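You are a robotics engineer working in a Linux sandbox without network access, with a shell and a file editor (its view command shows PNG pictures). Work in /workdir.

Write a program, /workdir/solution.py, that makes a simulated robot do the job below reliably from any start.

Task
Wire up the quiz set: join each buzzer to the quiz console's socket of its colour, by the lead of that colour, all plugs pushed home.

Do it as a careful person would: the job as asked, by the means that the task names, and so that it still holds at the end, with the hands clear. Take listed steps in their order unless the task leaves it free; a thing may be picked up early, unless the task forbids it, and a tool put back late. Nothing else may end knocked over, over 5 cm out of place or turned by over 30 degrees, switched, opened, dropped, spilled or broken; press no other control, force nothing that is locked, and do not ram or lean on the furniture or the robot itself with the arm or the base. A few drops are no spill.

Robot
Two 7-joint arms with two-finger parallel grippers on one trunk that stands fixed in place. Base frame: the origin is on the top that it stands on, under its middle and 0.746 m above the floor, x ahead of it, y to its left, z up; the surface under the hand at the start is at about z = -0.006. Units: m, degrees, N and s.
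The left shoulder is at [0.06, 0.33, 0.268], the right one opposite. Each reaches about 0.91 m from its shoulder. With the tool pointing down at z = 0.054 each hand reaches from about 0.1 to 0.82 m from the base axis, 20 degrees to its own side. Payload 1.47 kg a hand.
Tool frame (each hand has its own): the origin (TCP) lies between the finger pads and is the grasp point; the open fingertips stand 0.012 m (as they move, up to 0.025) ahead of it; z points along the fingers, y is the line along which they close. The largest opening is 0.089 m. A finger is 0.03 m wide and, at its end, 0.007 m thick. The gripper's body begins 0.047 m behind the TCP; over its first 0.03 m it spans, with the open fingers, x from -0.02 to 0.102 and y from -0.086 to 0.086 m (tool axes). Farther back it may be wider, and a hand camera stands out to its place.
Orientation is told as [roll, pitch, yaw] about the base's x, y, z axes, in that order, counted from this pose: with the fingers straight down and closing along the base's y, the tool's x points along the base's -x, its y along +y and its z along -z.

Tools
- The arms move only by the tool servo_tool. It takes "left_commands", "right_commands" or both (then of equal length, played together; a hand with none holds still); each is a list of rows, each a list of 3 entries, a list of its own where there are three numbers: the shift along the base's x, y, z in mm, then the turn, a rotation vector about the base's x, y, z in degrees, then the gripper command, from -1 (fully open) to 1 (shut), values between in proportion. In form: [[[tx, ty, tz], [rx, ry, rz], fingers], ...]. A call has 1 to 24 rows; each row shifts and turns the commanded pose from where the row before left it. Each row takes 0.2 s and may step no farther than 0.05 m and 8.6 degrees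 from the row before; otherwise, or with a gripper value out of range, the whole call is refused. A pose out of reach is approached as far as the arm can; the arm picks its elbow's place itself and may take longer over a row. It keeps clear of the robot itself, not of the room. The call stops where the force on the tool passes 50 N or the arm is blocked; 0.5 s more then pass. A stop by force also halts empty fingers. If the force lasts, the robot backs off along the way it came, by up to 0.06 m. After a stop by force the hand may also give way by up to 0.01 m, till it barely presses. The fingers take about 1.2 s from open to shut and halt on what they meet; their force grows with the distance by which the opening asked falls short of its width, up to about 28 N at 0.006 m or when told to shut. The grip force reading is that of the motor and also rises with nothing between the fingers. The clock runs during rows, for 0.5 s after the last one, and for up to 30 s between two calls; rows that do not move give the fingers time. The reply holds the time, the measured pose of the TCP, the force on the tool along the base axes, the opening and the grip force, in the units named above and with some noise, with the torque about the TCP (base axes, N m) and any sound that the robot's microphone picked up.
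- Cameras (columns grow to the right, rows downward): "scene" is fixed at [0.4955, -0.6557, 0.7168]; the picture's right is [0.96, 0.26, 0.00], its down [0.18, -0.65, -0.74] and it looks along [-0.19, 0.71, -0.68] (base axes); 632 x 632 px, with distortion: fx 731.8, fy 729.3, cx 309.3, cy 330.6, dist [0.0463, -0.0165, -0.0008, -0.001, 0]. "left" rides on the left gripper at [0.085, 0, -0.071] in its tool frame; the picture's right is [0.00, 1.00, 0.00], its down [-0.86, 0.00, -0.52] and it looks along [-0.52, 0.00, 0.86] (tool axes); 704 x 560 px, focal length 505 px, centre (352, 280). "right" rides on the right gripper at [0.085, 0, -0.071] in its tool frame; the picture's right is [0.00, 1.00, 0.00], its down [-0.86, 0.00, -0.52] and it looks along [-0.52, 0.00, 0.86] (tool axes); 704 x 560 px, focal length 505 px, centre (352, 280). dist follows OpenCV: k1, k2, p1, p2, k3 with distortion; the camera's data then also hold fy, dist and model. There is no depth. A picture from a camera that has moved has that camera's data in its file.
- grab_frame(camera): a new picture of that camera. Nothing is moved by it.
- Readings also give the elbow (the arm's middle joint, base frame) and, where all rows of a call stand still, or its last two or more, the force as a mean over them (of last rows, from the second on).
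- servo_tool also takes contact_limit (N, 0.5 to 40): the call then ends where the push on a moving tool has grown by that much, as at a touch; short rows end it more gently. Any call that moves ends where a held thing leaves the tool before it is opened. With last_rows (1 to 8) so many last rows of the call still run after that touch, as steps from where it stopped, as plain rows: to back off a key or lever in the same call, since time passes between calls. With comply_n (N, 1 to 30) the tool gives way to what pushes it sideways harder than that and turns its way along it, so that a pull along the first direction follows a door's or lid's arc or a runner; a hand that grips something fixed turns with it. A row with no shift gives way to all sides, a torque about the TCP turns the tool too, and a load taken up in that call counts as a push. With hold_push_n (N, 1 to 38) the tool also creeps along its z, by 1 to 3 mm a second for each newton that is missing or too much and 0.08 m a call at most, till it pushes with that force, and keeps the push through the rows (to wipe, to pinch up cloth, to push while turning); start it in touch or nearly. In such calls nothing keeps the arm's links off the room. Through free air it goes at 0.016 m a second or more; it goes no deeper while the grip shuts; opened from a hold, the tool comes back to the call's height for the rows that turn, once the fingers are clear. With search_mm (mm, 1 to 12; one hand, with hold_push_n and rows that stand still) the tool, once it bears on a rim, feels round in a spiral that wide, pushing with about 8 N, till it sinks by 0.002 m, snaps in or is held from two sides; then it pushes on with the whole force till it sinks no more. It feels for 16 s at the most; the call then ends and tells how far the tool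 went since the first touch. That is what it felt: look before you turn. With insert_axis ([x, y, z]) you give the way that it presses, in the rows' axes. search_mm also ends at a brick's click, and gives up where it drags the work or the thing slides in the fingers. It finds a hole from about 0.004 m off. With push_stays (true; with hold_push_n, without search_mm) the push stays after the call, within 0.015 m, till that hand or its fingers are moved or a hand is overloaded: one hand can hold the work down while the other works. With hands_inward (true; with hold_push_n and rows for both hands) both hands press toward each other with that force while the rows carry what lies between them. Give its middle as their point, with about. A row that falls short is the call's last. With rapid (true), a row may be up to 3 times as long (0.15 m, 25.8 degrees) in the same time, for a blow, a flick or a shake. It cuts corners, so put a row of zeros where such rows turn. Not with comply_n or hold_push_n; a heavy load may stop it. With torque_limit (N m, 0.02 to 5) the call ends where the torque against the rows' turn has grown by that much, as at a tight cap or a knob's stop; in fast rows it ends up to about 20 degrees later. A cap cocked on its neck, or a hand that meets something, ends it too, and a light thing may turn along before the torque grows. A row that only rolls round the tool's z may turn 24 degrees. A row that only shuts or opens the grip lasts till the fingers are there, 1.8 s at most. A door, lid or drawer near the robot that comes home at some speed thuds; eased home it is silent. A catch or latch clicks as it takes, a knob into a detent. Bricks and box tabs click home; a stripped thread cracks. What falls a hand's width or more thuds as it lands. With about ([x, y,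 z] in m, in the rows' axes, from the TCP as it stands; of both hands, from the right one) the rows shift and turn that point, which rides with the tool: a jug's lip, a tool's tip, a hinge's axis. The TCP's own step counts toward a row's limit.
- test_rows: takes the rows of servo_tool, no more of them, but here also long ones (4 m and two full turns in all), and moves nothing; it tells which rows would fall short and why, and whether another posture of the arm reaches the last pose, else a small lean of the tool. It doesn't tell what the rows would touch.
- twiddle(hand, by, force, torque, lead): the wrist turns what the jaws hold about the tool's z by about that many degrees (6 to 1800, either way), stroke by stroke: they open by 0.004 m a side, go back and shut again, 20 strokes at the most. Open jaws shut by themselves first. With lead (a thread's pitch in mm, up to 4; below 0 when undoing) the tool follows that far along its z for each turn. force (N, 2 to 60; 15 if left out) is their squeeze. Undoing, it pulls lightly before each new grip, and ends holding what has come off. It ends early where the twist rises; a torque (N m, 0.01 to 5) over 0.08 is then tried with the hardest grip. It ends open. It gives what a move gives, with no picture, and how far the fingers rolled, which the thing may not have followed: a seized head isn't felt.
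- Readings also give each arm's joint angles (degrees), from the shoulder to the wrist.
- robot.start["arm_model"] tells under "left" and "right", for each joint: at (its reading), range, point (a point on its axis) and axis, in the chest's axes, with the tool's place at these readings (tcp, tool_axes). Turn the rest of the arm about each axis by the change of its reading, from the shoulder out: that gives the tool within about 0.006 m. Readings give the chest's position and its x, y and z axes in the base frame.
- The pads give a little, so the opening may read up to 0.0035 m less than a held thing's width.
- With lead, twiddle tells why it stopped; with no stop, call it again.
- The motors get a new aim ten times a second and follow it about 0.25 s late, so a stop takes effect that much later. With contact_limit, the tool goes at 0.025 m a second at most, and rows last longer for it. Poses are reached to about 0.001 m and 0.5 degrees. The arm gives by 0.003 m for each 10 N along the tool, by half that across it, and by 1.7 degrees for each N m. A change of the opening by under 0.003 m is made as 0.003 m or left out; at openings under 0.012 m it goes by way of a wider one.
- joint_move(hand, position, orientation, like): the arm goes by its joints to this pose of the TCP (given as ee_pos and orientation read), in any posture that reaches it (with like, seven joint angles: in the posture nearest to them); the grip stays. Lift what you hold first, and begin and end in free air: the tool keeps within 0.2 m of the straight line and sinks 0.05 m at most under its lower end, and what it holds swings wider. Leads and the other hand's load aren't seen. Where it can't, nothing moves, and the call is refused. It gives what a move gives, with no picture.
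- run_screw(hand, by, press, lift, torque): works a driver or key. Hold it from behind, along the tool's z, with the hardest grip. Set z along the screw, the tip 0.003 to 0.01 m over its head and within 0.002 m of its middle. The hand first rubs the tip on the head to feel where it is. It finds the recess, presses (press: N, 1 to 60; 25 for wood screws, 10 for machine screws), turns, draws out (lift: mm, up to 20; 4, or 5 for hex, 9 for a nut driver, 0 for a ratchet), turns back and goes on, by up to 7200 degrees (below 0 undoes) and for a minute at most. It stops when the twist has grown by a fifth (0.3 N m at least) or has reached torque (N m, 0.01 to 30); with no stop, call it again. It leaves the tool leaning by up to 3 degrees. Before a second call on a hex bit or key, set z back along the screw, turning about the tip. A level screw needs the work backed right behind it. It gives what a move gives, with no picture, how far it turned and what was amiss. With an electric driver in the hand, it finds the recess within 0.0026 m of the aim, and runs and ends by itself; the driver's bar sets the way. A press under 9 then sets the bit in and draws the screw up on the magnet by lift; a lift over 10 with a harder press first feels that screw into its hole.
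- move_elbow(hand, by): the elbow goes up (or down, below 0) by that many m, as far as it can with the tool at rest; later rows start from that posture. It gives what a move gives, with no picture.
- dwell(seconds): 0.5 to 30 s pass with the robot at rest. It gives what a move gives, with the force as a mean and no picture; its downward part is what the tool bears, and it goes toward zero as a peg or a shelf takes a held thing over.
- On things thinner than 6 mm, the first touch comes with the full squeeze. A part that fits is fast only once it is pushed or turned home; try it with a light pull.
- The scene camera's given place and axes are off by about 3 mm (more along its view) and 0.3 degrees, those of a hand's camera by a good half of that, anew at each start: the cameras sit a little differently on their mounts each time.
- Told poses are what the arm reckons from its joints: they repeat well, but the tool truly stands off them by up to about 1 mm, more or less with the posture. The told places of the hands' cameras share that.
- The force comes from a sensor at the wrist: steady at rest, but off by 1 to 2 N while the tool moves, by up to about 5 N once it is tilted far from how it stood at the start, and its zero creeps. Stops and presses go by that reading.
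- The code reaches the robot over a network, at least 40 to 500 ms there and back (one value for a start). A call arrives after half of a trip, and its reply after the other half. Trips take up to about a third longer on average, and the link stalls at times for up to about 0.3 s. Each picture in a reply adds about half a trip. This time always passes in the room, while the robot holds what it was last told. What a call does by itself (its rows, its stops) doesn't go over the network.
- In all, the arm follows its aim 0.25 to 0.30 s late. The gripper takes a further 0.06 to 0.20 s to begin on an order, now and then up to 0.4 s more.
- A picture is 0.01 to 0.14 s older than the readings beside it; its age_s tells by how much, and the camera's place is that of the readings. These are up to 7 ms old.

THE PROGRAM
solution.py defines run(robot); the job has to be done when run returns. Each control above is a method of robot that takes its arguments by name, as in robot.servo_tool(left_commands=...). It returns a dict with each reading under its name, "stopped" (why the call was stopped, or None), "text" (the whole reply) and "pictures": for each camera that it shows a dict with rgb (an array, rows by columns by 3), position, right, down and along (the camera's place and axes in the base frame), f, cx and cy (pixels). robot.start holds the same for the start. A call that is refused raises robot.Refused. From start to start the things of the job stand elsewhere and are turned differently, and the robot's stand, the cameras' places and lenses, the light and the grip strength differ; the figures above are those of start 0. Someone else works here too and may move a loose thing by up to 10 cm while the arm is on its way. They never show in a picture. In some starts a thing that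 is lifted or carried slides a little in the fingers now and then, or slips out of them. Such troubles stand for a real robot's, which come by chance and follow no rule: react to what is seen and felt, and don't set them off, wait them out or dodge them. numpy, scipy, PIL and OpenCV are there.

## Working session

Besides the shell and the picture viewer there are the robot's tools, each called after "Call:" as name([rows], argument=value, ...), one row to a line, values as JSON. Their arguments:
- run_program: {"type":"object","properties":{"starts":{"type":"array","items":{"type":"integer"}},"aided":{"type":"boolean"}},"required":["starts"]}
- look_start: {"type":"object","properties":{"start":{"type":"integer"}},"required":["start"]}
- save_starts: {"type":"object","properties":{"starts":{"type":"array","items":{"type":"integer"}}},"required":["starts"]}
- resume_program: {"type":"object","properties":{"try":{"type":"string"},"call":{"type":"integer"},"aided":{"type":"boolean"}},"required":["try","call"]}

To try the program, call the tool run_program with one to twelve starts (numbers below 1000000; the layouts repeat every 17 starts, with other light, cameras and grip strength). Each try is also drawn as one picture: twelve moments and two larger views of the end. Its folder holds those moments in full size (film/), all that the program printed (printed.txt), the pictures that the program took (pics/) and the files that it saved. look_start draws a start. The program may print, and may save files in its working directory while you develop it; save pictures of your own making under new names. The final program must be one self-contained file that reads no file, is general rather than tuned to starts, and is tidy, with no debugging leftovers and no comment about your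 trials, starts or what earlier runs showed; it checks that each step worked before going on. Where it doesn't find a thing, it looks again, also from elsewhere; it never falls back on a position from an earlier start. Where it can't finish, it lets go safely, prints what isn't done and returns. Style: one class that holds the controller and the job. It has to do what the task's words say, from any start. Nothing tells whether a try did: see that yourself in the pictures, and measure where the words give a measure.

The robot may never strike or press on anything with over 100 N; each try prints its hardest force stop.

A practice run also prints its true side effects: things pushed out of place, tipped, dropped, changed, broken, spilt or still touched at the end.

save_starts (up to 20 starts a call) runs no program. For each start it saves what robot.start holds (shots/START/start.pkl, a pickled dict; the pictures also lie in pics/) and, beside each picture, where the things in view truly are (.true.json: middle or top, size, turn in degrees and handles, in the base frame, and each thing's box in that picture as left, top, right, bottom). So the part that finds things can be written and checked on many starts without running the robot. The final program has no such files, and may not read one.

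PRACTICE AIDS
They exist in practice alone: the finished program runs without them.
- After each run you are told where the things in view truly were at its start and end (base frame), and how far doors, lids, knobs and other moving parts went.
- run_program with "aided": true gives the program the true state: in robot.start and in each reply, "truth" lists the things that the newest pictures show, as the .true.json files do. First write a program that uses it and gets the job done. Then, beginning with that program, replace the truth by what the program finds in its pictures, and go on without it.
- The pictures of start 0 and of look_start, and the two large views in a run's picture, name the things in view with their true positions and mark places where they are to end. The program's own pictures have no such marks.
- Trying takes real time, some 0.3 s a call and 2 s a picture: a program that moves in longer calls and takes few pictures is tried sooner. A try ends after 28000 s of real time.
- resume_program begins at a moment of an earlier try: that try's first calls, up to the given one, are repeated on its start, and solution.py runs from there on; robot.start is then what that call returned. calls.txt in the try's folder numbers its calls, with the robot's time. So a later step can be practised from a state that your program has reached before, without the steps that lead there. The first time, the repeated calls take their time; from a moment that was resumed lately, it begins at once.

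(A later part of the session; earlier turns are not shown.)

```bash
cd /workdir && sed -n 20,55p src/b_plugs.py; echo -------; sed -n 1,420p src/c_job.py
```

```text
        filled = ((cv2.GaussianBlur(total, (0, 0), blur) + 0.02 * filled)
                  / (cv2.GaussianBlur(weight, (0, 0), blur)[..., None] + 0.02))
    ground = cv2.medianBlur(np.uint8(np.clip(70 * (filled - 2), 0, 255)), 2 * int(0.7 * span) + 1)
    return cv2.resize(np.float32(ground) / 70 + 2, size, interpolation=cv2.INTER_LINEAR)


def colour_maps(view, hidden, span):
    """For each pixel, how surely it shows each colour, or black, rather than the table."""
    log_rgb = np.log(cv2.GaussianBlur(view.rgb, (0, 0), 0.7) + 8)
    red, green, blue = np.moveaxis(log_rgb, 2, 0)
    maps = {"green": ramp(green - np.maximum(red, blue), 0.02, 0.18),
            "blue": ramp(blue - np.maximum(red, green), 0.02, 0.18)}
    for _ in range(2):
        taken = cv2.dilate(sum(maps.values()), np.ones((3, 3), np.uint8)) > 0.3
        redder, greener, bluer = np.moveaxis(log_rgb - table_colour(log_rgb, ~(hidden | taken), span), 2, 0)
        maps["red"] = ramp(redder - greener, 0.12, 0.30) * ramp(redder, -0.6, -0.3)
        maps["yellow"] = (ramp(greener + 0.6 * (greener - bluer), 0.28, 0.55) * ramp(greener - bluer, -0.08, 0.08)
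                          * ramp(greener, -0.3, -0.05) * ramp(red - green, -0.02, 0.04) * (1 - maps["red"]))
    maps["black"] = ramp(-redder, 0.3, 0.65) * (1 - np.maximum(maps["green"], maps["blue"]))
    return maps


def plug_marks(view, colour, fronts, yaws, scale):
    """How far the picture shows a level plug at each place: in all, and its barrel and boot alone."""
    def mean(image, along, across, above, outside=0.0):
        x, y, z = block(along, across, (above,)).T * (scale / 1000)
        cos, sin = np.cos(yaws)[..., None], np.sin(yaws)[..., None]
        offsets = np.stack([x * cos - y * sin, x * sin + y * cos, z + 0 * cos], axis=-1)
        return sample(image, project(view, fronts[..., None, :] + offsets), outside).mean(axis=-1)

    own, black = view.maps[colour], view.maps["black"] * ~view.hidden
    near = cv2.dilate(own, np.ones((2 * round(0.2 * view.span) + 1,) * 2, np.uint8))
    veil = 0.5 * np.max([view.maps[other] for other in COLOURS if other != colour] + [view.hidden], axis=0)
    barrel = mean(own, (-25.5, -21, -16, -11, -6, -2), (-4.8, 0, 4.8), 3.5)
    boot = mean(np.maximum(black, veil), (-36.5, -34.5, -32.5, -30.5), (-1.2, 1.2), 2.5, outside=0.5)
    cord = mean(np.maximum(near, veil) - 2 * black * (1 - near), (-50, -46, -42), (-1, 1), 1, outside=0.5)
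-------


# ---------------------------------------------------------------- the job

class QuizWiring:
    """Drives both arms and does the job."""

    def __init__(self, robot):
        self.robot = robot
        self.state = robot.start
        arms = robot.start["arm_model"]
        chest = np.array(robot.start["chest position"])
        self.shoulder = {hand: chest + arms[hand]["point"][0] for hand in HANDS}
        self.wrist_sense = {hand: np.sign(arms[hand]["axis"][6][2]) for hand in HANDS}
        self.opening = dict.fromkeys(HANDS, FULL_OPENING)
        self.table = -0.006                 # the table's height, until it has been seen and then felt
        self.felt_table = {}                # the same as each hand feels it
        self.seen_table = {}                # and as each hand's camera has it
        self.seen_middle = {}               # where each camera has the middle between its fingers
        self.scale = 1.0                    # of the plugs and the console against their usual sizes
        self.row = None                     # a point under the sockets, the way into them, and the room round them
        self.console = None
        self.parking = {}                   # where each hand waits while the other one works
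        self.domes, self.sockets, self.plugs = {}, {}, []
        self.setbacks = []                  # grasps that came to nothing
        self.tries_left = 90
        self.picks = 0                      # how often the fingers have been among the leads
        self.brushed_at = None              # the latest of these times that they came down on something
        self.wavering = 0                   # how many plans in a row have been given up
        self.snapped = False                # whether the latest push was heard to snap home

    # ------------------------------------------------------------ the arms

    def pose(self, hand):
        """The measured pose, with the yaw wound as the wrist is."""
        lean = Rotation.from_euler("xyz", self.state[hand + "_orientation"], degrees=True).as_matrix()
        pose = pose_of(self.state[hand + "_ee_pos"], lean @ TOOL_DOWN)
        wound = np.pi + self.wrist_sense[hand] * self.state[hand + "_joint angles"][6] * DEG
        pose[5] += 2 * np.pi * round((wound - self.winding(hand, pose)) / (2 * np.pi))
        return pose

    def force(self, hand):
        return np.array(self.state[hand + "_contact_force"])

    def flange(self, hand, pose):
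        """From the shoulder to where the last joint's axis passes the wrist."""
        return pose[:3] - HAND_LENGTH * tool_axes(pose)[:, 2] - self.shoulder[hand]

    def wrist(self, hand, pose):
        """From the shoulder to the wrist."""
        pointing, flange = tool_axes(pose)[:, 2], self.flange(hand, pose)
        return flange - WRIST_OFFSET * unit(flange - (flange @ pointing) * pointing)

    def winding(self, hand, pose):
        """The yaw against the arm's own direction; the last joint's travel is from nought to a full turn."""
        return pose[5] - bearing(self.flange(hand, pose))

    def strain(self, hand, pose):
        """How far the elbow must swing to make up for the last joint; infinite where the arm can't go."""
        wrist, flange = self.wrist(hand, pose), self.flange(hand, pose)
        stretch, twist = np.linalg.norm(wrist), self.winding(hand, pose) - np.pi
        swing = max(0.0, abs(twist) - 170 * DEG)
        if stretch > 0.640 or swing > np.interp(stretch, [0.42, 0.52, 0.62], [38, 28, 3]) * DEG:
            return np.inf
        lifted = wrist + UP * max(0.0, self.table + TRAVEL_HEIGHT - pose[2])
        elbow = placed((elbow_ahead(lifted), -0.4 * np.sign(twist) * np.sin(swing), 0), self.shoulder[hand], bearing(flange))
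        return swing if self.has_room(hand, pose, elbow) else np.inf

    def has_room(self, hand, pose, elbow):
        """Whether an arm stays over the work and clear of its column, the mast and the waiting arm."""
        axes, other = tool_axes(pose), other_hand(hand)
        camera = pose[:3] + axes @ CAMERA_PLACE
        arm = np.array([self.shoulder[hand], elbow, pose[:3] - HAND_LENGTH * axes[:, 2], pose[:3]])
        if ((arm[1:] @ self.row.outward.T + [[0], [0.02], [0.02]] > self.row.bounds).any()
                or (apart([arm[2], pose[:3] - 0.06 * axes[:, 2], camera], arm[0]) < (0.188, 0.172, 0.137)).any()
                or distance_to_line(np.zeros((1, 2)), arm)[0] < 0.1):
            return False
        if apart(pose, (0, 0)) < 0.22 and any(meets(solid, hand_points(0.026, pose), 0.004) for solid in MAST):
            return False
        if other not in self.parking:
            return True
        waiting = np.array([self.shoulder[other], self.parking[other]])
        return ((distance_to_line(np.vstack([arm[1:], camera]), waiting) > (0.2, 0.17, 0.17, 0.13)).all()
                and distance_to_line(waiting[1:], arm)[0] > 0.2)

    def windings(self, hand, pose):
        """The pose with each winding of the wrist that reaches it, and the cost of that."""
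        now = self.winding(hand, self.pose(hand))
        for turns in (-1, 0, 1, 2):
            wound = np.array([*pose[:5], wrap(pose[5]) + 2 * np.pi * turns])
            if abs(self.winding(hand, wound) - np.pi) < 215 * DEG and np.isfinite(strain := self.strain(hand, wound)):
                yield wound, strain + 0.03 * abs(self.winding(hand, wound) - now)

    def send(self, hand, steps, **options):
        """Plays rows of (shift, turn); tells whether they ran to their end."""
        fingers = float(np.clip(1 - 2 * self.opening[hand] / FULL_OPENING, -1, 1))
        rows = [[(1000 * step[:3]).tolist(), (step[3:] / DEG).tolist(), fingers] for step in steps]
        for first in range(0, len(rows), 24):
            self.state = self.robot.servo_tool(**{hand + "_commands": rows[first:first + 24]}, **options)
            self.snapped |= "snap" in str(self.state.get("heard"))
            if self.state["stopped"]:
                return False
        return True

    def path(self, hand, start, goal, pace):
        """Rows along a line that bends round the arm's own column and the mast."""
        count = int(max(1, np.linalg.norm(goal[:3] - start[:3]) / pace, abs(goal[5] - start[5]) / ROW_TURN))
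        ends = self.winding(hand, start), self.winding(hand, goal)
        while True:
            poses = np.linspace(start, goal, count + 1)
            for pose, winding in zip(poses[1:-1], np.linspace(*ends, count + 1)[1:-1]):
                for centre, room in ((self.shoulder[hand][:2], 0.38), (np.zeros(2), 0.18)):
                    room = min(room, apart(start, centre), apart(goal, centre))
                    pose[:2] = centre + (pose[:2] - centre) * max(1.0, room / apart(pose, centre))
                pose[5] += winding - self.winding(hand, pose)
            axes = Rotation.from_matrix([tool_axes(pose) for pose in poses])
            steps = np.hstack([np.diff(poses[:, :3], axis=0), (axes[1:] * axes[:-1].inv()).as_rotvec()])
            if np.linalg.norm(steps[:, :3], axis=1).max() <= pace and np.linalg.norm(steps[:, 3:], axis=1).max() < ROW_TURN:
                return list(steps)
            count += 1

    def move(self, hand, *goals, pace=0.045, rest=0, **options):
        """Goes through the poses in turn; tells whether it got to the last one."""
        steps, start = [], self.pose(hand)
        for goal in goals:
            steps += [np.zeros(6)] * bool(steps) + self.path(hand, start, goal, pace)
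            start = goal
        finished = self.send(hand, steps + [np.zeros(6)] * rest, **options)
        miss = self.pose(hand) - goals[-1]
        return finished and np.linalg.norm(miss[:3]) < 0.005 and np.linalg.norm(miss[3:]) < 3 * DEG

    def settle(self, hand, goal):
        """A short move that is made once more if it ends off the mark."""
        arrived = self.move(hand, goal, pace=0.01, rest=1)
        if arrived and np.linalg.norm(self.pose(hand)[:3] - goal[:3]) > 0.0008:
            arrived = self.move(hand, goal, pace=0.01, rest=1)
        return arrived

    def cross_over(self, hand, goal, **options):
        """Goes up, across above the boxes and down; tells whether it got there."""
        start, height = self.pose(hand), self.table + TRAVEL_HEIGHT
        stops = [at_level(end, height) for end in (start, goal) if height - end[2] > 0.006]
        if self.move(hand, *stops, goal, rest=1, **options):
            return True
        free = not self.state["stopped"] and np.linalg.norm(self.force(hand)) < 12
        return free and np.linalg.norm((self.pose(hand) - goal)[:3]) < 0.02 and self.move(hand, goal, pace=0.01, rest=1)

    def travel(self, hand, goal, **options):
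        self.park(other_hand(hand))
        return self.cross_over(hand, goal, **options)

    def set_fingers(self, hand, opening):
        self.opening[hand] = opening
        self.send(hand, [np.zeros(6)])
        return self.state[hand + "_grip_width"]

    def tuck_elbow(self, hand):
        """Brings an elbow that has swung out back over its arm, the sooner where it has little room."""
        pose, elbow = self.pose(hand), np.array(self.state[hand + "_elbow"])
        swing = abs(unit(np.cross(self.wrist(hand, pose), elbow - self.shoulder[hand]))[2])
        cramped = (self.row.outward @ elbow > self.row.bounds - 0.09).any()
        if swing > (0.14 if cramped else 0.33) and self.strain(hand, pose) == 0:
            self.state = self.robot.move_elbow(hand=hand, by=0.2)

    def wound_up(self, hand):
        """Whether the first and third joints have turned far against each other."""
        return abs(self.state[hand + "_joint angles"][2]) > 115

    def unwind(self, hand):
        """Changes to the posture that has the same elbow and hand, with those two joints half a turn back."""
        first, second, third, *rest = self.state[hand + "_joint angles"]
        like = [first - float(np.copysign(180, first)), -second, third - float(np.copysign(180, third)), *rest]
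        with suppress(self.robot.Refused):
            self.state = self.robot.joint_move(hand=hand, position=list(self.state[hand + "_ee_pos"]),
                                               orientation=list(self.state[hand + "_orientation"]), like=like)

    def parked(self, hand, spot):
        winding = np.clip(self.winding(hand, self.pose(hand)), 40 * DEG, 320 * DEG)
        return np.array([*spot[:2], self.table + PARKING_HEIGHT, 0, 0, winding + bearing(spot - self.shoulder[hand])])

    def park(self, hand):
        """Takes an arm out of the other one's way, and unwinds it there."""
        if hand in self.parking and apart(self.pose(hand), self.parking[hand]) > 0.015:
            self.tuck_elbow(hand)
            if self.cross_over(hand, self.parked(hand, self.parking[hand])):
                self.tuck_elbow(hand)
                if self.wound_up(hand):
                    self.unwind(hand)

    def set_row(self, origin, yaw):
        """Notes the row of boxes, how far behind and beside it the arms may go, and where they wait."""
        outward, domes = heading(yaw + np.array([0, 90, -90]) * DEG), np.array([self.dome(colour) for colour in self.domes])
        bounds = np.array([origin @ outward[0], *(domes @ outward[1:].T).max(axis=0)]) + ELBOW_ROOM
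        bounds = np.max([bounds, *(outward @ shoulder + 0.01 for shoulder in self.shoulder.values())], axis=0)
        self.row, self.parking = Record(origin=origin * [1, 1, 0], yaw=yaw, outward=outward, bounds=bounds), {}
        for hand, side in zip(HANDS, (1, -1)):
            for spot in self.shoulder[hand] + 0.42 * heading(side * np.arange(25, -30, -1) * DEG):
                if self.strain(hand, self.parked(hand, spot)) == 0:
                    self.parking[hand] = spot
                    break

    # ------------------------------------------------------------ looking

    def picture(self, camera):
        view = make_view(self.robot.grab_frame(camera=camera)["pictures"][camera])
        view.hand = camera
        return view

    def viewpoints(self, hand, targets, distance, slant):
        """Poses that aim the camera at each target, facing the row as squarely as they can, and their cost."""
        best, yaw = (np.inf, None), self.row.yaw
        for swing, lean in product(np.array([0, -12, 12, -25, 25, -40, 40, -55, 55]) * DEG, (slant, max(slant, 40 * DEG))):
            tilt = heading(yaw + swing + np.pi / 2) * (CAMERA_SLANT - lean)
            axes = tool_axes([0, 0, 0, *tilt[:2], yaw + swing])
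            offset = distance * (UP * np.cos(lean) - heading(yaw + swing) * np.sin(lean)) - axes @ CAMERA_PLACE
            poses = [np.array([*(target + offset), *tilt[:2], yaw + swing]) for target in targets]
            for first, cost in self.windings(hand, poses[0]):
                wound = [np.array([*pose[:5], first[5]]) for pose in poses]
                cost += 2 * sum(self.strain(hand, pose) for pose in wound) + 0.5 * abs(swing) + lean - slant
                cost += 1.5 * abs(np.linalg.norm(self.flange(hand, first)) - 0.45)
                if cost < best[0]:
                    best = cost, wound
        return best

    def look_at(self, targets, distance, slant, hands=HANDS):
        """A picture of each target by the hand that gets there best; it aims nearer the row's middle if it must."""
        inward = unit((self.row.origin - targets[0]) * [1, 1, 0] + 1e-9)
        for shift in np.outer((0.0, 0.05, 0.1), inward):
            (_, poses), hand = min(((self.viewpoints(hand, targets + shift, distance, slant), hand) for hand in hands),
                                   key=lambda each: each[0][0])
            if poses:
                return [self.look_from(hand, pose, FULL_OPENING) for pose in poses]
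        return []

    def look_from(self, hand, pose, opening):
        self.opening[hand] = opening
        if self.wound_up(hand):
            self.park(hand)
        self.travel(hand, pose)
        self.tuck_elbow(hand)
        return self.picture(hand)

    def note_domes(self, views):
        for view in views:
            for colour, place in find_domes(view, self.table):
                self.domes.setdefault(colour, []).append(place)
        if len(self.domes) > 1:
            places = np.array([self.dome(colour) for colour in self.domes])
            centre = places.mean(axis=0)
            way = np.cross(np.linalg.svd(places - centre)[2][0], UP)
            way *= np.sign(way @ centre)
            self.set_row(centre - DOME_SETBACK * way, bearing(way))

    def dome(self, colour):
        places = np.array(self.domes[colour])
        return places[apart(places[:, None], places).sum(axis=1).argmin()]

    def along_row(self, point):
        return (point - self.row.origin) @ heading(self.row.yaw + np.pi / 2)

    def row_point(self, along, ahead, height):
        return placed((-ahead, along, height), self.row.origin + UP * self.table, self.row.yaw)

    def find_row(self):
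        """Finds the four buzzers by their buttons, and so the row that the boxes stand in."""
        self.note_domes(make_view(self.state["pictures"][camera]) for camera in ("right", "left", "scene"))
        for pitch, hand in product((20 * DEG, -15 * DEG), HANDS):
            if len(self.domes) < 2:
                pose = self.pose(hand)
                self.move(hand, np.array([*pose[:2], 0.38, *heading(pose[5] + np.pi / 2)[:2] * pitch, pose[5]]))
                self.note_domes([self.picture(hand), self.picture("scene")])
        for beyond, distance in ((0.05, 0.36), (0.3, 0.42), (0.0, 0.28)):
            if 2 <= len(self.domes) < 4:
                spread = [self.along_row(self.dome(colour)) for colour in self.domes]
                ends = [self.row_point(along, -DOME_SETBACK, DOME_HEIGHT) for along in (min(spread) - beyond, max(spread) + beyond)]
                for end in sorted(ends, key=np.linalg.norm):
                    if len(self.domes) < 4:
                        self.note_domes(self.look_at([end], distance, 30 * DEG) + [self.picture("scene")])
        if len(self.domes) < 4:
            raise RuntimeError("not all four buzzers were found")

    def sight_sockets(self, spot, hands=HANDS, distance=0.22, slant=50 * DEG):
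        """Looks at the sockets round a spot from two places and works out where they are."""
        aside = 0.045 * heading(self.row.yaw + np.pi / 2)
        for view in self.look_at([spot - aside, spot + aside], distance, slant, hands):
            for colour, place, edge in find_discs(view, self.table):
                if abs((place - self.row.origin) @ heading(self.row.yaw)) < 0.06:
                    box = "buzzer" if apart(place, self.dome(colour)) < 0.08 else "console"
                    socket = self.sockets.setdefault((colour, box), Record(
                        colour=colour, box=box, place=place, yaw=self.row.yaw, sightings={}, seen={},
                        looked=set(), missed=[], filled=False, snapped=False, pressed=False, checked=False, doubts=0, pulls=0))
                    if not socket.seen or apart(place, socket.place) < 0.025:
                        self.add_sighting(socket, view, place, edge)
        self.fit_row()

    def add_sighting(self, socket, view, place, edge):
        sightings = socket.sightings.setdefault(view.hand, [])
        sightings[:] = sightings[-2:] + [(view.eye, edge)]
        if max(np.linalg.norm(eye - view.eye) for eye, _ in sightings) > 0.04:
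            centre, yaw, radius, misfit = fit_disc(sightings, place, self.row.yaw)
            if misfit < 0.0007 and 0.85 < radius / DISC_RADIUS < 1.2 and abs(yaw - self.row.yaw) < 30 * DEG:
                socket.place = socket.seen[view.hand] = centre
                socket.yaw, socket.radius = yaw, radius

    def fit_row(self):
        """The console's direction and size, and the table's height, from the sockets measured so far."""
        console = [socket for socket in self.sockets.values() if socket.box == "console" and socket.seen]
        for hand in HANDS:
            places = sorted((socket.seen[hand] for socket in console if hand in socket.seen), key=self.along_row)
            if len(places) == 4:
                self.scale = apart(places[0], places[3]) / (3 * SOCKET_PITCH)
                self.console = Record(origin=np.mean(places, axis=0),
                                      yaw=self.row.yaw + wrap(bearing(places[3] - places[0]) - np.pi / 2 - self.row.yaw))
            if heights := [socket.seen[hand][2] for socket in self.sockets.values() if hand in socket.seen]:
                self.seen_table[hand] = np.median(heights) - SOCKET_HEIGHT * self.scale
        for socket in console if self.console else ():
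            socket.yaw = self.console.yaw
        if self.seen_table and not self.felt_table:
            self.table = np.mean(list(self.seen_table.values()))

    def find_sockets(self):
        """Measures all eight sockets: between the buzzers first, then at each one and past the row's ends."""
        stations = np.sort([self.along_row(self.dome(colour)) for colour in COLOURS])
        between = (stations[1:] + stations[:-1]) / 2
        for along in between:
            self.sight_sockets(self.row_point(along, 0, SOCKET_HEIGHT))
        for distance, slant in ((0.19, 56 * DEG), (0.25, 42 * DEG)):
            for colour in COLOURS:
                if not getattr(self.sockets.get((colour, "buzzer")), "seen", None):
                    spot = self.row_point(self.along_row(self.dome(colour)), 0, SOCKET_HEIGHT)
                    self.sight_sockets(spot, HANDS, distance, slant)
            wide = np.diff(stations) > 0.25
            for along in between[wide] if wide.any() else stations[[0, 3]] + [-0.2, 0.2]:
                if not self.console:
                    self.sight_sockets(self.row_point(along, 0, SOCKET_HEIGHT), HANDS, distance + 0.02, slant)
        self.sockets = {key: socket for key, socket in self.sockets.items() if socket.seen}
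        if not self.console:
            raise RuntimeError("the console's sockets were not found")
        self.set_row(self.console.origin, self.console.yaw)

    def seen_place(self, socket, hand):
        """Where a socket is according to a hand's camera."""
        height = self.seen_table.get(hand, self.table) + SOCKET_HEIGHT * self.scale
        return socket.seen.get(hand, np.array([*socket.place[:2], height]))

    def as_seen(self, hand, point):
        """Where a point between the fingers is according to that hand's camera."""
        lower = self.felt_table.get(hand, self.table) - self.seen_table.get(hand, self.table)
        return np.array([point[0], self.seen_middle.get(hand, 0.0), point[2] + lower])

    def solids(self):
        """The boxes, the seated plugs and the mast's foot."""
        size, console = self.scale, self.console
        solids = [Solid(console.origin, console.yaw, (0, 0.128 * size), 0.106 * size, (0, 0.063 * size))]
        for socket in self.sockets.values():
            if socket.box == "buzzer":
                solids += [Solid(socket.place, socket.yaw, (0, 0.087 * size), 0.043 * size, (0, 0.055 * size)),
                           Solid(socket.place, socket.yaw, (0.008, 0.079 * size), 0.036 * size, (0, 0.082 * size))]
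            if socket.filled:
                solids.append(Solid(socket.place, socket.yaw, (-0.04 * size, 0), 0.0075 * size, (0.02 * size, 0.036 * size)))
        return [solid._replace(foot=np.array([*solid.foot[:2], self.table])) for solid in solids] + MAST[:2]

    def collides(self, pose, opening):
        """Whether the hand would meet any of these on its way down to a pose."""
        points = hand_points(opening, pose)
        return any(meets(solid, points, 0.003) for solid in self.solids() if apart(solid.foot, pose) < 0.3)

    def read_table(self, view):
        """Adds to a hand's picture what each pixel shows."""
        pose, table = self.pose(view.hand), self.seen_table.get(view.hand, self.table)
        solids = [placed(block(length, (-half, half), heights), [*foot[:2], table], yaw)
                  for foot, yaw, length, half, heights in self.solids()]
        fingers = pose[:3] + hand_blocks(self.state[view.hand + "_grip_width"])[2:] @ tool_axes(pose).T
        view.span = 0.01 * view.focal / np.linalg.norm(at_height(view, view.middle, table) - view.eye)
        view.hidden = covered(view, solids, 2) | covered(view, fingers, 8)
        view.maps = colour_maps(view, view.hidden, view.span)
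        view.things = np.max([view.maps[colour] for colour in COLOURS], axis=0) * ~view.hidden
        view.table = table
        return view

    def note_plugs(self, view):
        """Renews what is known of the loose plugs in a picture's field."""
        self.read_table(view)
        view.eye = view.eye - self.seen_middle.get(view.hand, 0.0) * tool_axes(self.pose(view.hand))[:, 1]
        found = []
        for colour in COLOURS:
            plugs = [plug for plug in find_plugs(view, colour, view.table, self.scale)
                     if -0.62 < (plug.front - self.row.origin) @ heading(self.row.yaw) < 0.15]
            found += plugs[:len(self.open_sockets(colour))]
        for plug in found:
            same = [old for old in self.plugs if (old.colour, old.picks) == (plug.colour, self.picks)
                    and apart(old.front, plug.front) < 0.008 and abs(wrap(old.yaw - plug.yaw)) < 8 * DEG]
            plug.earlier = [seen for old in same for seen in (old, *old.earlier)][:3]
            boot = plug_line(plug, self.scale, -BARREL_LENGTH - BOOT_LENGTH)[0]
            plug.cord, plug.holds, plug.picks = trace_cord(view, plug.colour, boot, plug.yaw + np.pi), {}, self.picks

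        def still_there(plug):
            if any(new.colour == plug.colour and apart(new.front, plug.front) < 0.012 for new in found):
                return False
            ends = project(view, plug_line(plug, self.scale, 0, -0.04))
            return sample(np.float32(view.hidden), ends, outside=1.0).max() > 0

        known = sorted(found + [plug for plug in self.plugs if still_there(plug)], key=lambda plug: -min(plug.sureness, 1.4))
        self.plugs = [plug for colour in COLOURS
                      for plug in [each for each in known if each.colour == colour][:len(self.open_sockets(colour))]]
        return found

    def open_sockets(self, colour=None):
        return [socket for socket in self.sockets.values() if not socket.filled and colour in (None, socket.colour)]

    def survey(self, thorough):
        """Looks over the table before the row for the plugs that are missing."""
        stations = [(along, 0.13, 0.40, 18) for along in (0.27, 0.0, -0.27)]
        if thorough:
            stations = ([(along, 0.07, 0.27, 35) for along in np.linspace(-0.36, 0.36, 5)]
                        + [(along, 0.33, 0.42, 5) for along in (0.3, 0.0, -0.3)])
        for along, ahead, distance, slant in stations:
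            if len(self.plugs) < len(self.open_sockets()):
                for view in self.look_at([self.row_point(along, ahead, 0)], distance, slant * DEG):
                    self.note_plugs(view)
```

```bash
cd /workdir && sed -n 420,730p src/c_job.py
```

```text
                    self.note_plugs(view)

    def look_along_cords(self):
        """Looks from high up at each loose plug and its cord, for more places to take it by."""
        distance, slant = ((0.42, 6), (0.36, 18), (0.40, -4))[self.tries_left % 3]
        for plug in list(self.plugs):
            for view in self.look_at(plug_line(plug, self.scale, -0.1), distance, slant * DEG):
                self.note_plugs(view)

    def follow_cords(self):
        """Looks for the cords of the loose plugs; one that can't be made out is taken to be where its cord ends."""
        for colour in filter(self.open_sockets, COLOURS):
            sockets = [socket for socket in self.sockets.values() if socket.colour == colour]
            along = np.mean([self.along_row(socket.place) for socket in sockets]) + 0.06 * (self.tries_left % 3 - 1)
            for view in self.look_at([self.row_point(along, 0.12, 0)], 0.4, 15 * DEG):
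                cord = longest_cord(self.read_table(view), colour)
                if len(cord) > 16:
                    fast = [socket.place - 0.04 * heading(socket.yaw) for socket in sockets if socket.filled]
                    if apart(cord[[0, -1]], fast[0] if fast else self.row_point(along, 1.0, 0)).argmin() == 0:
                        cord = cord[::-1]
                    yaw = bearing(cord[0] - cord[4])
                    yield cord_only(view, colour, cord[0] + (BARREL_LENGTH + BOOT_LENGTH) * heading(yaw), yaw, cord[:-6], 1.0)

    # ------------------------------------------------------------ planning

    def spots_to_hold(self, plug, part):
        """Places for the fingers on a plug's barrel, its pin or its cord, the freest and handiest first."""
        if part not in plug.holds:
            scale, spots = self.scale, []
            others = [other for other in self.plugs if other.colour != plug.colour or apart(other.front, plug.front) > 0.012]
            if part == "cord":
                low = plug.cord * [1, 1, 0] + UP * (plug.view.table + CORD_RADIUS)
                places = [(0.02 * index, 0.005 * index, low[index - 2:index + 3].mean(axis=0),
                           bearing(low[index - 2] - low[index + 2])) for index in range(3, len(low) - 3, 2)
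                          if shows(plug.view, plug.colour, plug.cord[index - 2:index + 3]) > 0.5]
            else:
                stations = (0.020, 0.026) if part == "pin" else (-0.020, -0.0175, -0.024, -0.028)
                places = [(8 * abs(along - stations[0]), 0.0, plug_line(plug, scale, along)[0], plug.yaw) for along in stations]
            fits = ((0.006, 0), (0.003, 0), (0.003, -0.0015), (0.003, 0.0015))
            for (cost, trail, middle, yaw), (slack, aside) in product(places, fits):
                opening = 2 * (max(RADII[part] * scale, 0.004) + slack)
                middle = middle + aside * heading(yaw + np.pi / 2)
                hanging = any(socket.filled and apart(socket.place, middle) < 0.17 for socket in self.sockets.values())
                crowd = crowding(plug, others, scale, middle, yaw, opening, (0.004, 0.011, 0.019, 0.027)[:2 + 2 * hanging])
                cost += 0.1 * (slack < 0.004) + 30 * abs(aside) + crowd / 100 + 2.5 * (crowd > 10)
                spots.append(Record(cost=cost, middle=middle, height=middle[2] - plug.view.table, yaw=yaw,
                                    trail=trail, opening=opening, crowded=crowd > 10))
            plug.holds[part] = spots
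        return plug.holds[part]

    def mishaps(self, plug, hand, part, middle):
        """What speaks against a grasp, from those that came to nothing."""
        return sum(grasp.weight * (0.15 + 0.15 * (grasp.hand == hand) + 0.4 * (grasp.part == part == "pin")
                                   + (apart(grasp.middle, middle) < 0.003))
                   for grasp in self.setbacks if grasp.plug.colour == plug.colour)

    def stranding(self, plug):
        """What speaks against moving a plug before its mate, which might then roll too near an arm's column."""
        def room(each):
            return min(0.28, *(apart(each.front, shoulder) for shoulder in self.shoulder.values()))
        return sum(20 * max(0.0, room(plug) - room(mate)) for mate in self.plugs if mate.colour == plug.colour)

    def hold_poses(self, hand, spot, yaw, radius):
        """Poses that put the fingertips on the table round a spot: upright, then leaning to reach farther or nearer."""
        radial = unit((spot.middle - self.shoulder[hand]) * [1, 1, 0]) * np.sign(apart(spot.middle, self.shoulder[hand]) - 0.3)
        lengthwise = heading(yaw) * np.sign(heading(yaw) @ radial)
        for lean, way in [(0.0, radial), *product(np.array([5, 10, 15, 20]) * DEG, (lengthwise, radial))]:
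            pose = np.array([0, 0, 0, *(lean * np.cross(way, UP))[:2], yaw])
            axes = tool_axes(pose)
            lifted = (spot.opening / 2 + FINGER_PROFILE[0][0][1]) * abs(axes[2, 1])
            if lifted < 0.55 * radius:
                depth = FINGER_REACH - (spot.height - TIP_CLEARANCE - lifted - 0.015 * abs(axes[2, 0])) / np.cos(lean)
                pose[:3] = np.array([*spot.middle[:2], self.table + spot.height]) - depth * axes[:, 2]
                yield pose, lean

    def grasps(self, plug, hand, part, backwards=False):
        """The best way for a hand to take a part of a lead, for each winding of the wrist."""
        spots = [(spot.cost + self.mishaps(plug, hand, part, spot.middle), spot) for spot in self.spots_to_hold(plug, part)]
        for cost, spot in sorted(spots, key=lambda each: each[0]):
            for pose, lean in self.hold_poses(hand, spot, spot.yaw + np.pi * backwards, RADII[part]):
                ways = list(self.windings(hand, pose))
                if ways and self.collides(pose, spot.opening):
                    break
                if ways:
                    axes, front = tool_axes(pose), np.array([*plug.front[:2], self.table + BARREL_RADIUS * self.scale])
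                    cost += 2 * lean + 0.3 * backwards + max(0.0, 1.6 - plug.sureness) + self.stranding(plug)
                    return [Record(plug=plug, hand=hand, part=part, pose=wound, socket=None, weight=1.0, lean=lean,
                                   middle=spot.middle, trail=spot.trail, opening=spot.opening, crowded=spot.crowded,
                                   front=self.as_seen(hand, (front - pose[:3]) @ axes), axis=heading(plug.yaw) @ axes,
                                   cost=cost + extra)
                            for wound, extra in ways]
        return []

    def aimed(self, grasp, socket, gap, roll):
        """The pose that holds the plug in line with a socket, with its tip that far before it."""
        way, axes = heading(socket.yaw), tool_axes([0, 0, 0, 0, 0, socket.yaw])
        axes = turn(way * roll) @ Rotation.align_vectors(way, axes @ grasp.axis)[0].as_matrix() @ axes
        front = self.seen_place(socket, grasp.hand) - (PIN_LENGTH * self.scale + gap) * way
        pose = pose_of(front - axes @ grasp.front, axes)
        pose[5] = grasp.pose[5] + wrap(pose[5] - grasp.pose[5])
        return pose

    def way_in(self, grasp, socket):
        """The least roll about the plug's axis with which the arm reaches into a socket, and the cost."""
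        rolls = [(abs(roll) + 0.6 * socket.missed.count((grasp.hand, roll)), roll) for roll in np.arange(-35, 36, 7) * DEG]
        for cost, roll in sorted(rolls):
            strain = max(self.strain(grasp.hand, self.aimed(grasp, socket, gap, roll))
                         for gap in (STAND_OFF, -PIN_LENGTH - 0.004))
            if np.isfinite(strain):
                return roll, strain + cost
        return 0.0, np.inf

    def detour(self, plug, socket):
        """What it costs to bring this plug to this socket: the way, and the loose plugs its cord may fall on."""
        cost = apart(plug.front, socket.place)
        near, far = socket.place - np.outer((0.04, 0.11), heading(socket.yaw))
        cord = np.vstack([plug_line(plug, 1.0, -0.04, 0), near, far, plug_line(plug, 1.0, -0.13)])
        for other in self.plugs:
            if other is not plug:
                gap = distance_to_line(plug_line(other, self.scale, PIN_LENGTH, 0, -BARREL_LENGTH), cord).min()
                cost += 0.35 * np.exp(-(gap / 0.025) ** 2)
        for mate, other in product(self.plugs, self.open_sockets(plug.colour)):
            if mate is not plug and mate.colour == plug.colour and other is not socket:
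                cost += 0.5 * ((self.along_row(plug.front) > self.along_row(mate.front))
                               != (self.along_row(socket.place) > self.along_row(other.place)))
        return cost

    def plan(self, plugs, hands=HANDS):
        """The best grasp of one of these plugs; its socket is None where the plug must be moved first."""
        options = []
        for plug, hand in product(plugs, hands):
            for grasp, socket in product(self.grasps(plug, hand, "barrel"), self.open_sockets(plug.colour)):
                roll, cost = self.way_in(grasp, socket) if grasp.lean < 8 * DEG else (0.0, np.inf)
                cost += (grasp.cost + self.detour(plug, socket) + apart(socket.place, self.shoulder[hand])
                         + 0.3 * apart(plug.front, self.pose(hand)))
                options.append(Record(**{**vars(grasp), "socket": socket, "roll": roll, "cost": cost}))
        if min((option.cost for option in options), default=np.inf) > REGRASP_COST:
            for plug, hand, part, backwards in product(plugs, hands, RADII, (False, True)):
                for grasp in self.grasps(plug, hand, part, backwards):
                    grasp.cost += REGRASP_COST + 0.2 * (part != "barrel") + apart(plug.front, self.shoulder[hand])
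                    options.append(grasp)
        return min((option for option in options if np.isfinite(option.cost)), key=lambda option: option.cost, default=None)

    def placings(self, grasp):
        """Ways to set a plug down or, by its cord, to drag it: (cost, its front, its yaw, the hand's pose)."""
        plug = grasp.plug
        yaws = [plug.yaw, *(self.row.yaw + np.array([0, -25, 25]) * DEG)] if grasp.trail < STIFF_CORD else []
        for along, ahead, yaw in product(np.arange(-0.39, 0.4, 0.03), np.arange(0.07, 0.29, 0.03), yaws):
            front, spin = self.row_point(along, ahead, BARREL_RADIUS * self.scale), wrap(yaw - plug.yaw)
            if 0.02 < apart(front, plug.front) < 0.3:
                position, tilt = placed(grasp.pose[:3] - plug.front, front, spin), placed([*grasp.pose[3:5], 0], 0, spin)
                pushed = max(0.0, 0.05 + (front - plug.front) @ heading(plug.yaw)) * (grasp.part == "cord")
                yield (apart(front, plug.front) + 4 * pushed, front, yaw,
                       np.array([*position[:2], grasp.pose[2], *tilt[:2], grasp.pose[5] + spin]))
        for yaw, slide in product(np.arange(24) * 15 * DEG, (0.0, 0.03, 0.06, 0.1, 0.14)):
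            shift = (plug.cord[0] - (grasp.trail + slide) * heading(yaw) - grasp.middle) * [1, 1, 0]
            front = plug.cord[0] + (BARREL_LENGTH + BOOT_LENGTH - slide) * heading(yaw)
            if grasp.part == "cord" and (self.row.origin - grasp.middle - shift) @ heading(self.row.yaw) > 0.06:
                pose = shifted(grasp.pose, shift)
                pose[5] += self.winding(grasp.hand, grasp.pose) - self.winding(grasp.hand, pose)
                yield 0.3 + 6 * max(0.0, 0.08 - slide), front, yaw, pose

    def pluggable(self, colour, front, yaw):
        """Whether a hand could take a plug that lay so straight to a socket."""
        plug = Record(colour=colour, front=front, yaw=yaw, sureness=2)
        plug.holds = {"barrel": [Record(cost=0, middle=plug_line(plug, self.scale, -0.02)[0], yaw=yaw,
                                        height=BARREL_RADIUS, trail=0.0, opening=0.03, crowded=False)]}
        return any(np.isfinite(self.way_in(grasp, socket)[1]) for hand in HANDS for grasp in self.grasps(plug, hand, "barrel")
                   if not grasp.lean for socket in self.open_sockets(colour))

    def resting_place(self, grasp):
        """A pose that leaves the plug in the open, if possible where a hand can take it to a socket."""
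        plug, sockets = grasp.plug, [socket for socket in self.sockets.values() if socket.colour == grasp.plug.colour]
        around = block(np.arange(-0.055, 0.035, 0.004), np.arange(-0.028, 0.029, 0.004), (0,))
        lead = np.vstack([plug_line(plug, self.scale, 0.002), plug.cord[::2]])
        places = []
        for cost, front, yaw, pose in self.placings(grasp):
            if all(apart(pose, socket.place) < CORD_LENGTH - max(0.13, grasp.trail) for socket in sockets if socket.filled):
                points = placed(around, front, yaw)
                taken = sample(plug.view.things, project(plug.view, points), outside=0.05) * (distance_to_line(points, lead) > 0.01)
                cost += (8 * taken.mean() + 0.1 * abs(wrap(yaw - self.row.yaw))
                         + 0.7 * min(apart(front, socket.place) for socket in sockets if not socket.filled))
                places.append((cost, front, yaw, pose))
        reached = []
        for _, front, yaw, pose in sorted(places, key=lambda place: place[0]):
            if len(reached) < 120 and np.isfinite(self.strain(grasp.hand, pose)) and not self.collides(pose, 0.03):
                if self.pluggable(plug.colour, front, yaw):
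                    return pose
                reached.append((apart(front, self.row_point(0, 0.12, 0)), pose))
        return min(reached, key=lambda each: each[0], default=(0, grasp.pose))[1]

    def lie(self, grasp):
        """The way from the fingers to the barrel of the plug that they draw along."""
        if grasp.part == "cord":
            return unit((plug_line(grasp.plug, self.scale, -BARREL_LENGTH)[0] - grasp.middle) * [1, 1, 0])
        return heading(grasp.plug.yaw) * (-1 if grasp.part == "pin" else 1)

    # ------------------------------------------------------------ handling

    def close_look(self, hand, pose):
        """A picture from straight above a pose."""
        return self.look_from(hand, at_level(pose, self.table + 0.135), 0.06)

    def lower(self, hand, pose):
        """Comes down gently till the hand touches something near this pose; tells whether it did."""
        if not self.move(hand, shifted(pose, 0.016 * UP), pace=0.025):
            return False
        self.move(hand, shifted(pose, -0.008 * UP), pace=0.002, contact_limit=3)
        return bool(self.state["stopped"])

    def pick(self, grasp):
        """Takes hold as planned; tells whether the right thing is between the fingers."""
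        hand = grasp.hand
        self.opening[hand], self.picks, self.wavering = grasp.opening, self.picks + 1, 0
        if not (self.cross_over(hand, shifted(grasp.pose, 0.07 * UP)) and self.lower(hand, grasp.pose)):
            return False
        table = self.table + self.pose(hand)[2] + TIP_CLEARANCE - grasp.pose[2]
        early = table - self.felt_table.get(hand, self.table)
        if early > (0.003 if hand in self.felt_table and self.brushed_at != self.picks - 1 else 0.0055):
            self.brush_aside(grasp)
            return False
        if not grasp.lean:
            self.send(hand, [np.array([0, 0, TIP_CLEARANCE, 0, 0, 0])])
        grasp.width = self.set_fingers(hand, 0.0)
        if not -0.0035 < grasp.width - 2 * RADII[grasp.part] * self.scale < 0.002:
            return False
        grasp.front[2] += early
        grasp.pose = self.pose(hand)
        if not (grasp.lean or grasp.crowded) and (early < 0.001 or hand not in self.felt_table):
            self.felt_table[hand] = table
            self.table = min(self.felt_table.values())
        return True

    def brush_aside(self, grasp):
        """Spreads the fingers, to roll away the cord that one of them has come down on."""
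        self.brushed_at = self.picks
        if not self.collides(grasp.pose, grasp.opening + 0.024):
            self.opening[grasp.hand] = grasp.opening + 0.024
            self.send(grasp.hand, [np.array([0, 0, -0.0003, 0, 0, 0])] * 4)

    def holding(self, grasp):
        return self.state[grasp.hand + "_grip_width"] > 0.6 * grasp.width

    def let_go(self, hand, opening=0.028):
        """Opens the fingers a little and draws them away."""
        self.set_fingers(hand, max(opening, self.opening[hand]))
        pose = self.pose(hand)
        clear = shifted(pose, -0.03 * tool_axes(pose)[:, 2])
        self.move(hand, clear, at_level(clear, max(clear[2], self.table + TRAVEL_HEIGHT)), pace=0.03)

    def overlaid(self, plug):
        """Whether a cord or a seated plug may lie over this plug's pin."""
        middle = plug_line(plug, self.scale, 0.011)[0]
        pin = plug_line(plug, self.scale, *np.linspace(0, PIN_LENGTH + 0.006, 8))
        seated = [socket.place - np.outer((0, 0.045), heading(socket.yaw)) for socket in self.sockets.values() if socket.filled]
        return (crowding(plug, (), self.scale, middle, plug.yaw, 0.008, (0.008, 0.018, 0.028)) > 10
                or any(distance_to_line(pin, line).min() < 0.014 for line in seated))

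    def dipped(self, pose, way, back, rise, dip):
        """A pose drawn back against a way and up, with what points along that way dipped."""
        tipped = pose_of(pose[:3] - back * way + rise * UP, turn(np.cross(UP, way) * dip) @ tool_axes(pose))
        tipped[5] = pose[5] + wrap(tipped[5] - pose[5])
        return tipped

    def draw_out(self, grasp):
        """Slides what is held out from under whatever lies on it."""
        hand, way, stops = grasp.hand, self.lie(grasp), []
        for back, rise, dip in ((0.015, 0.005, 0), (0.03, 0.010, 6), (0.045, 0.014, 12), (0.06, 0.035, 18)):
            poses = [self.dipped(grasp.pose, way, back, rise, share * dip * DEG * (grasp.part == "barrel")) for share in (1, 0)]
            poses = [pose for pose in poses if np.isfinite(self.strain(hand, pose)) and not self.collides(pose, grasp.width)]
            if not poses:
                break
            stops.append(poses[0])
        if stops and not self.move(hand, *stops, pace=0.008, contact_limit=CORD_PULL) and self.holding(grasp):
            self.move(hand, stops[0], pace=0.008)

    def shed(self, grasp):
        """Draws the held plug back with its pin dipped, so that a cord on the pin slides off."""
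        hand, way = grasp.hand, heading(grasp.socket.yaw)
        start = self.aimed(grasp, grasp.socket, STAND_OFF, grasp.roll)
        for dip, back in product(np.array([55, 40, 25]) * DEG, (0.1, 0.05, 0.0)):
            stops = [self.dipped(start, way, 0.3 * back, 0.07, 0), self.dipped(start, way, 0.3 * back, 0.1, dip),
                     self.dipped(start, way, back, 0.08, dip), self.dipped(start, way, back, 0.1, 0)]
            if all(np.isfinite(self.strain(hand, stop)) for stop in stops):
                return self.move(hand, *stops, pace=0.02, contact_limit=CORD_PULL)
        return True

    def lay_down(self, grasp):
        """Puts what is held where it is easier to take, or short of there if its cord holds it back."""
        hand, start, goal = grasp.hand, self.pose(grasp.hand), self.resting_place(grasp)
        height = max(start[2], goal[2] + 0.04)
        if not self.move(hand, at_level(start, height), at_level(goal, height), pace=0.02, contact_limit=CORD_PULL):
            start = self.pose(hand)
            goal = at_level(0.8 * start + 0.2 * grasp.pose, grasp.pose[2])
            if self.collides(goal, 0.03):
                goal = grasp.pose
            self.move(hand, at_level(goal, start[2]), pace=0.02, contact_limit=CORD_PULL)
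        if self.holding(grasp):
            self.lower(hand, goal)
        self.let_go(hand, grasp.opening)

    def free_pin(self, grasp):
        """How much of a held plug's pin stands out beyond the fingers."""
        corners = np.array([(-0.015, 0, FINGER_REACH), (-0.015, 0, -0.018)])
        return PIN_LENGTH * self.scale - max(0.0, *((corners - grasp.front) @ grasp.axis))

    def check_grip(self, grasp):
        """Measures how the plug sits in the fingers; tells whether that will do, and whether a cord is on its pin."""
        view, pose = self.picture(grasp.hand), self.pose(grasp.hand)
        front, dip, sureness = fit_held(view, grasp.plug.colour, pose, grasp.front, np.arcsin(grasp.axis[2]), self.scale)
        as_expected = np.linalg.norm((front - grasp.front)[::2]) < 0.004
```

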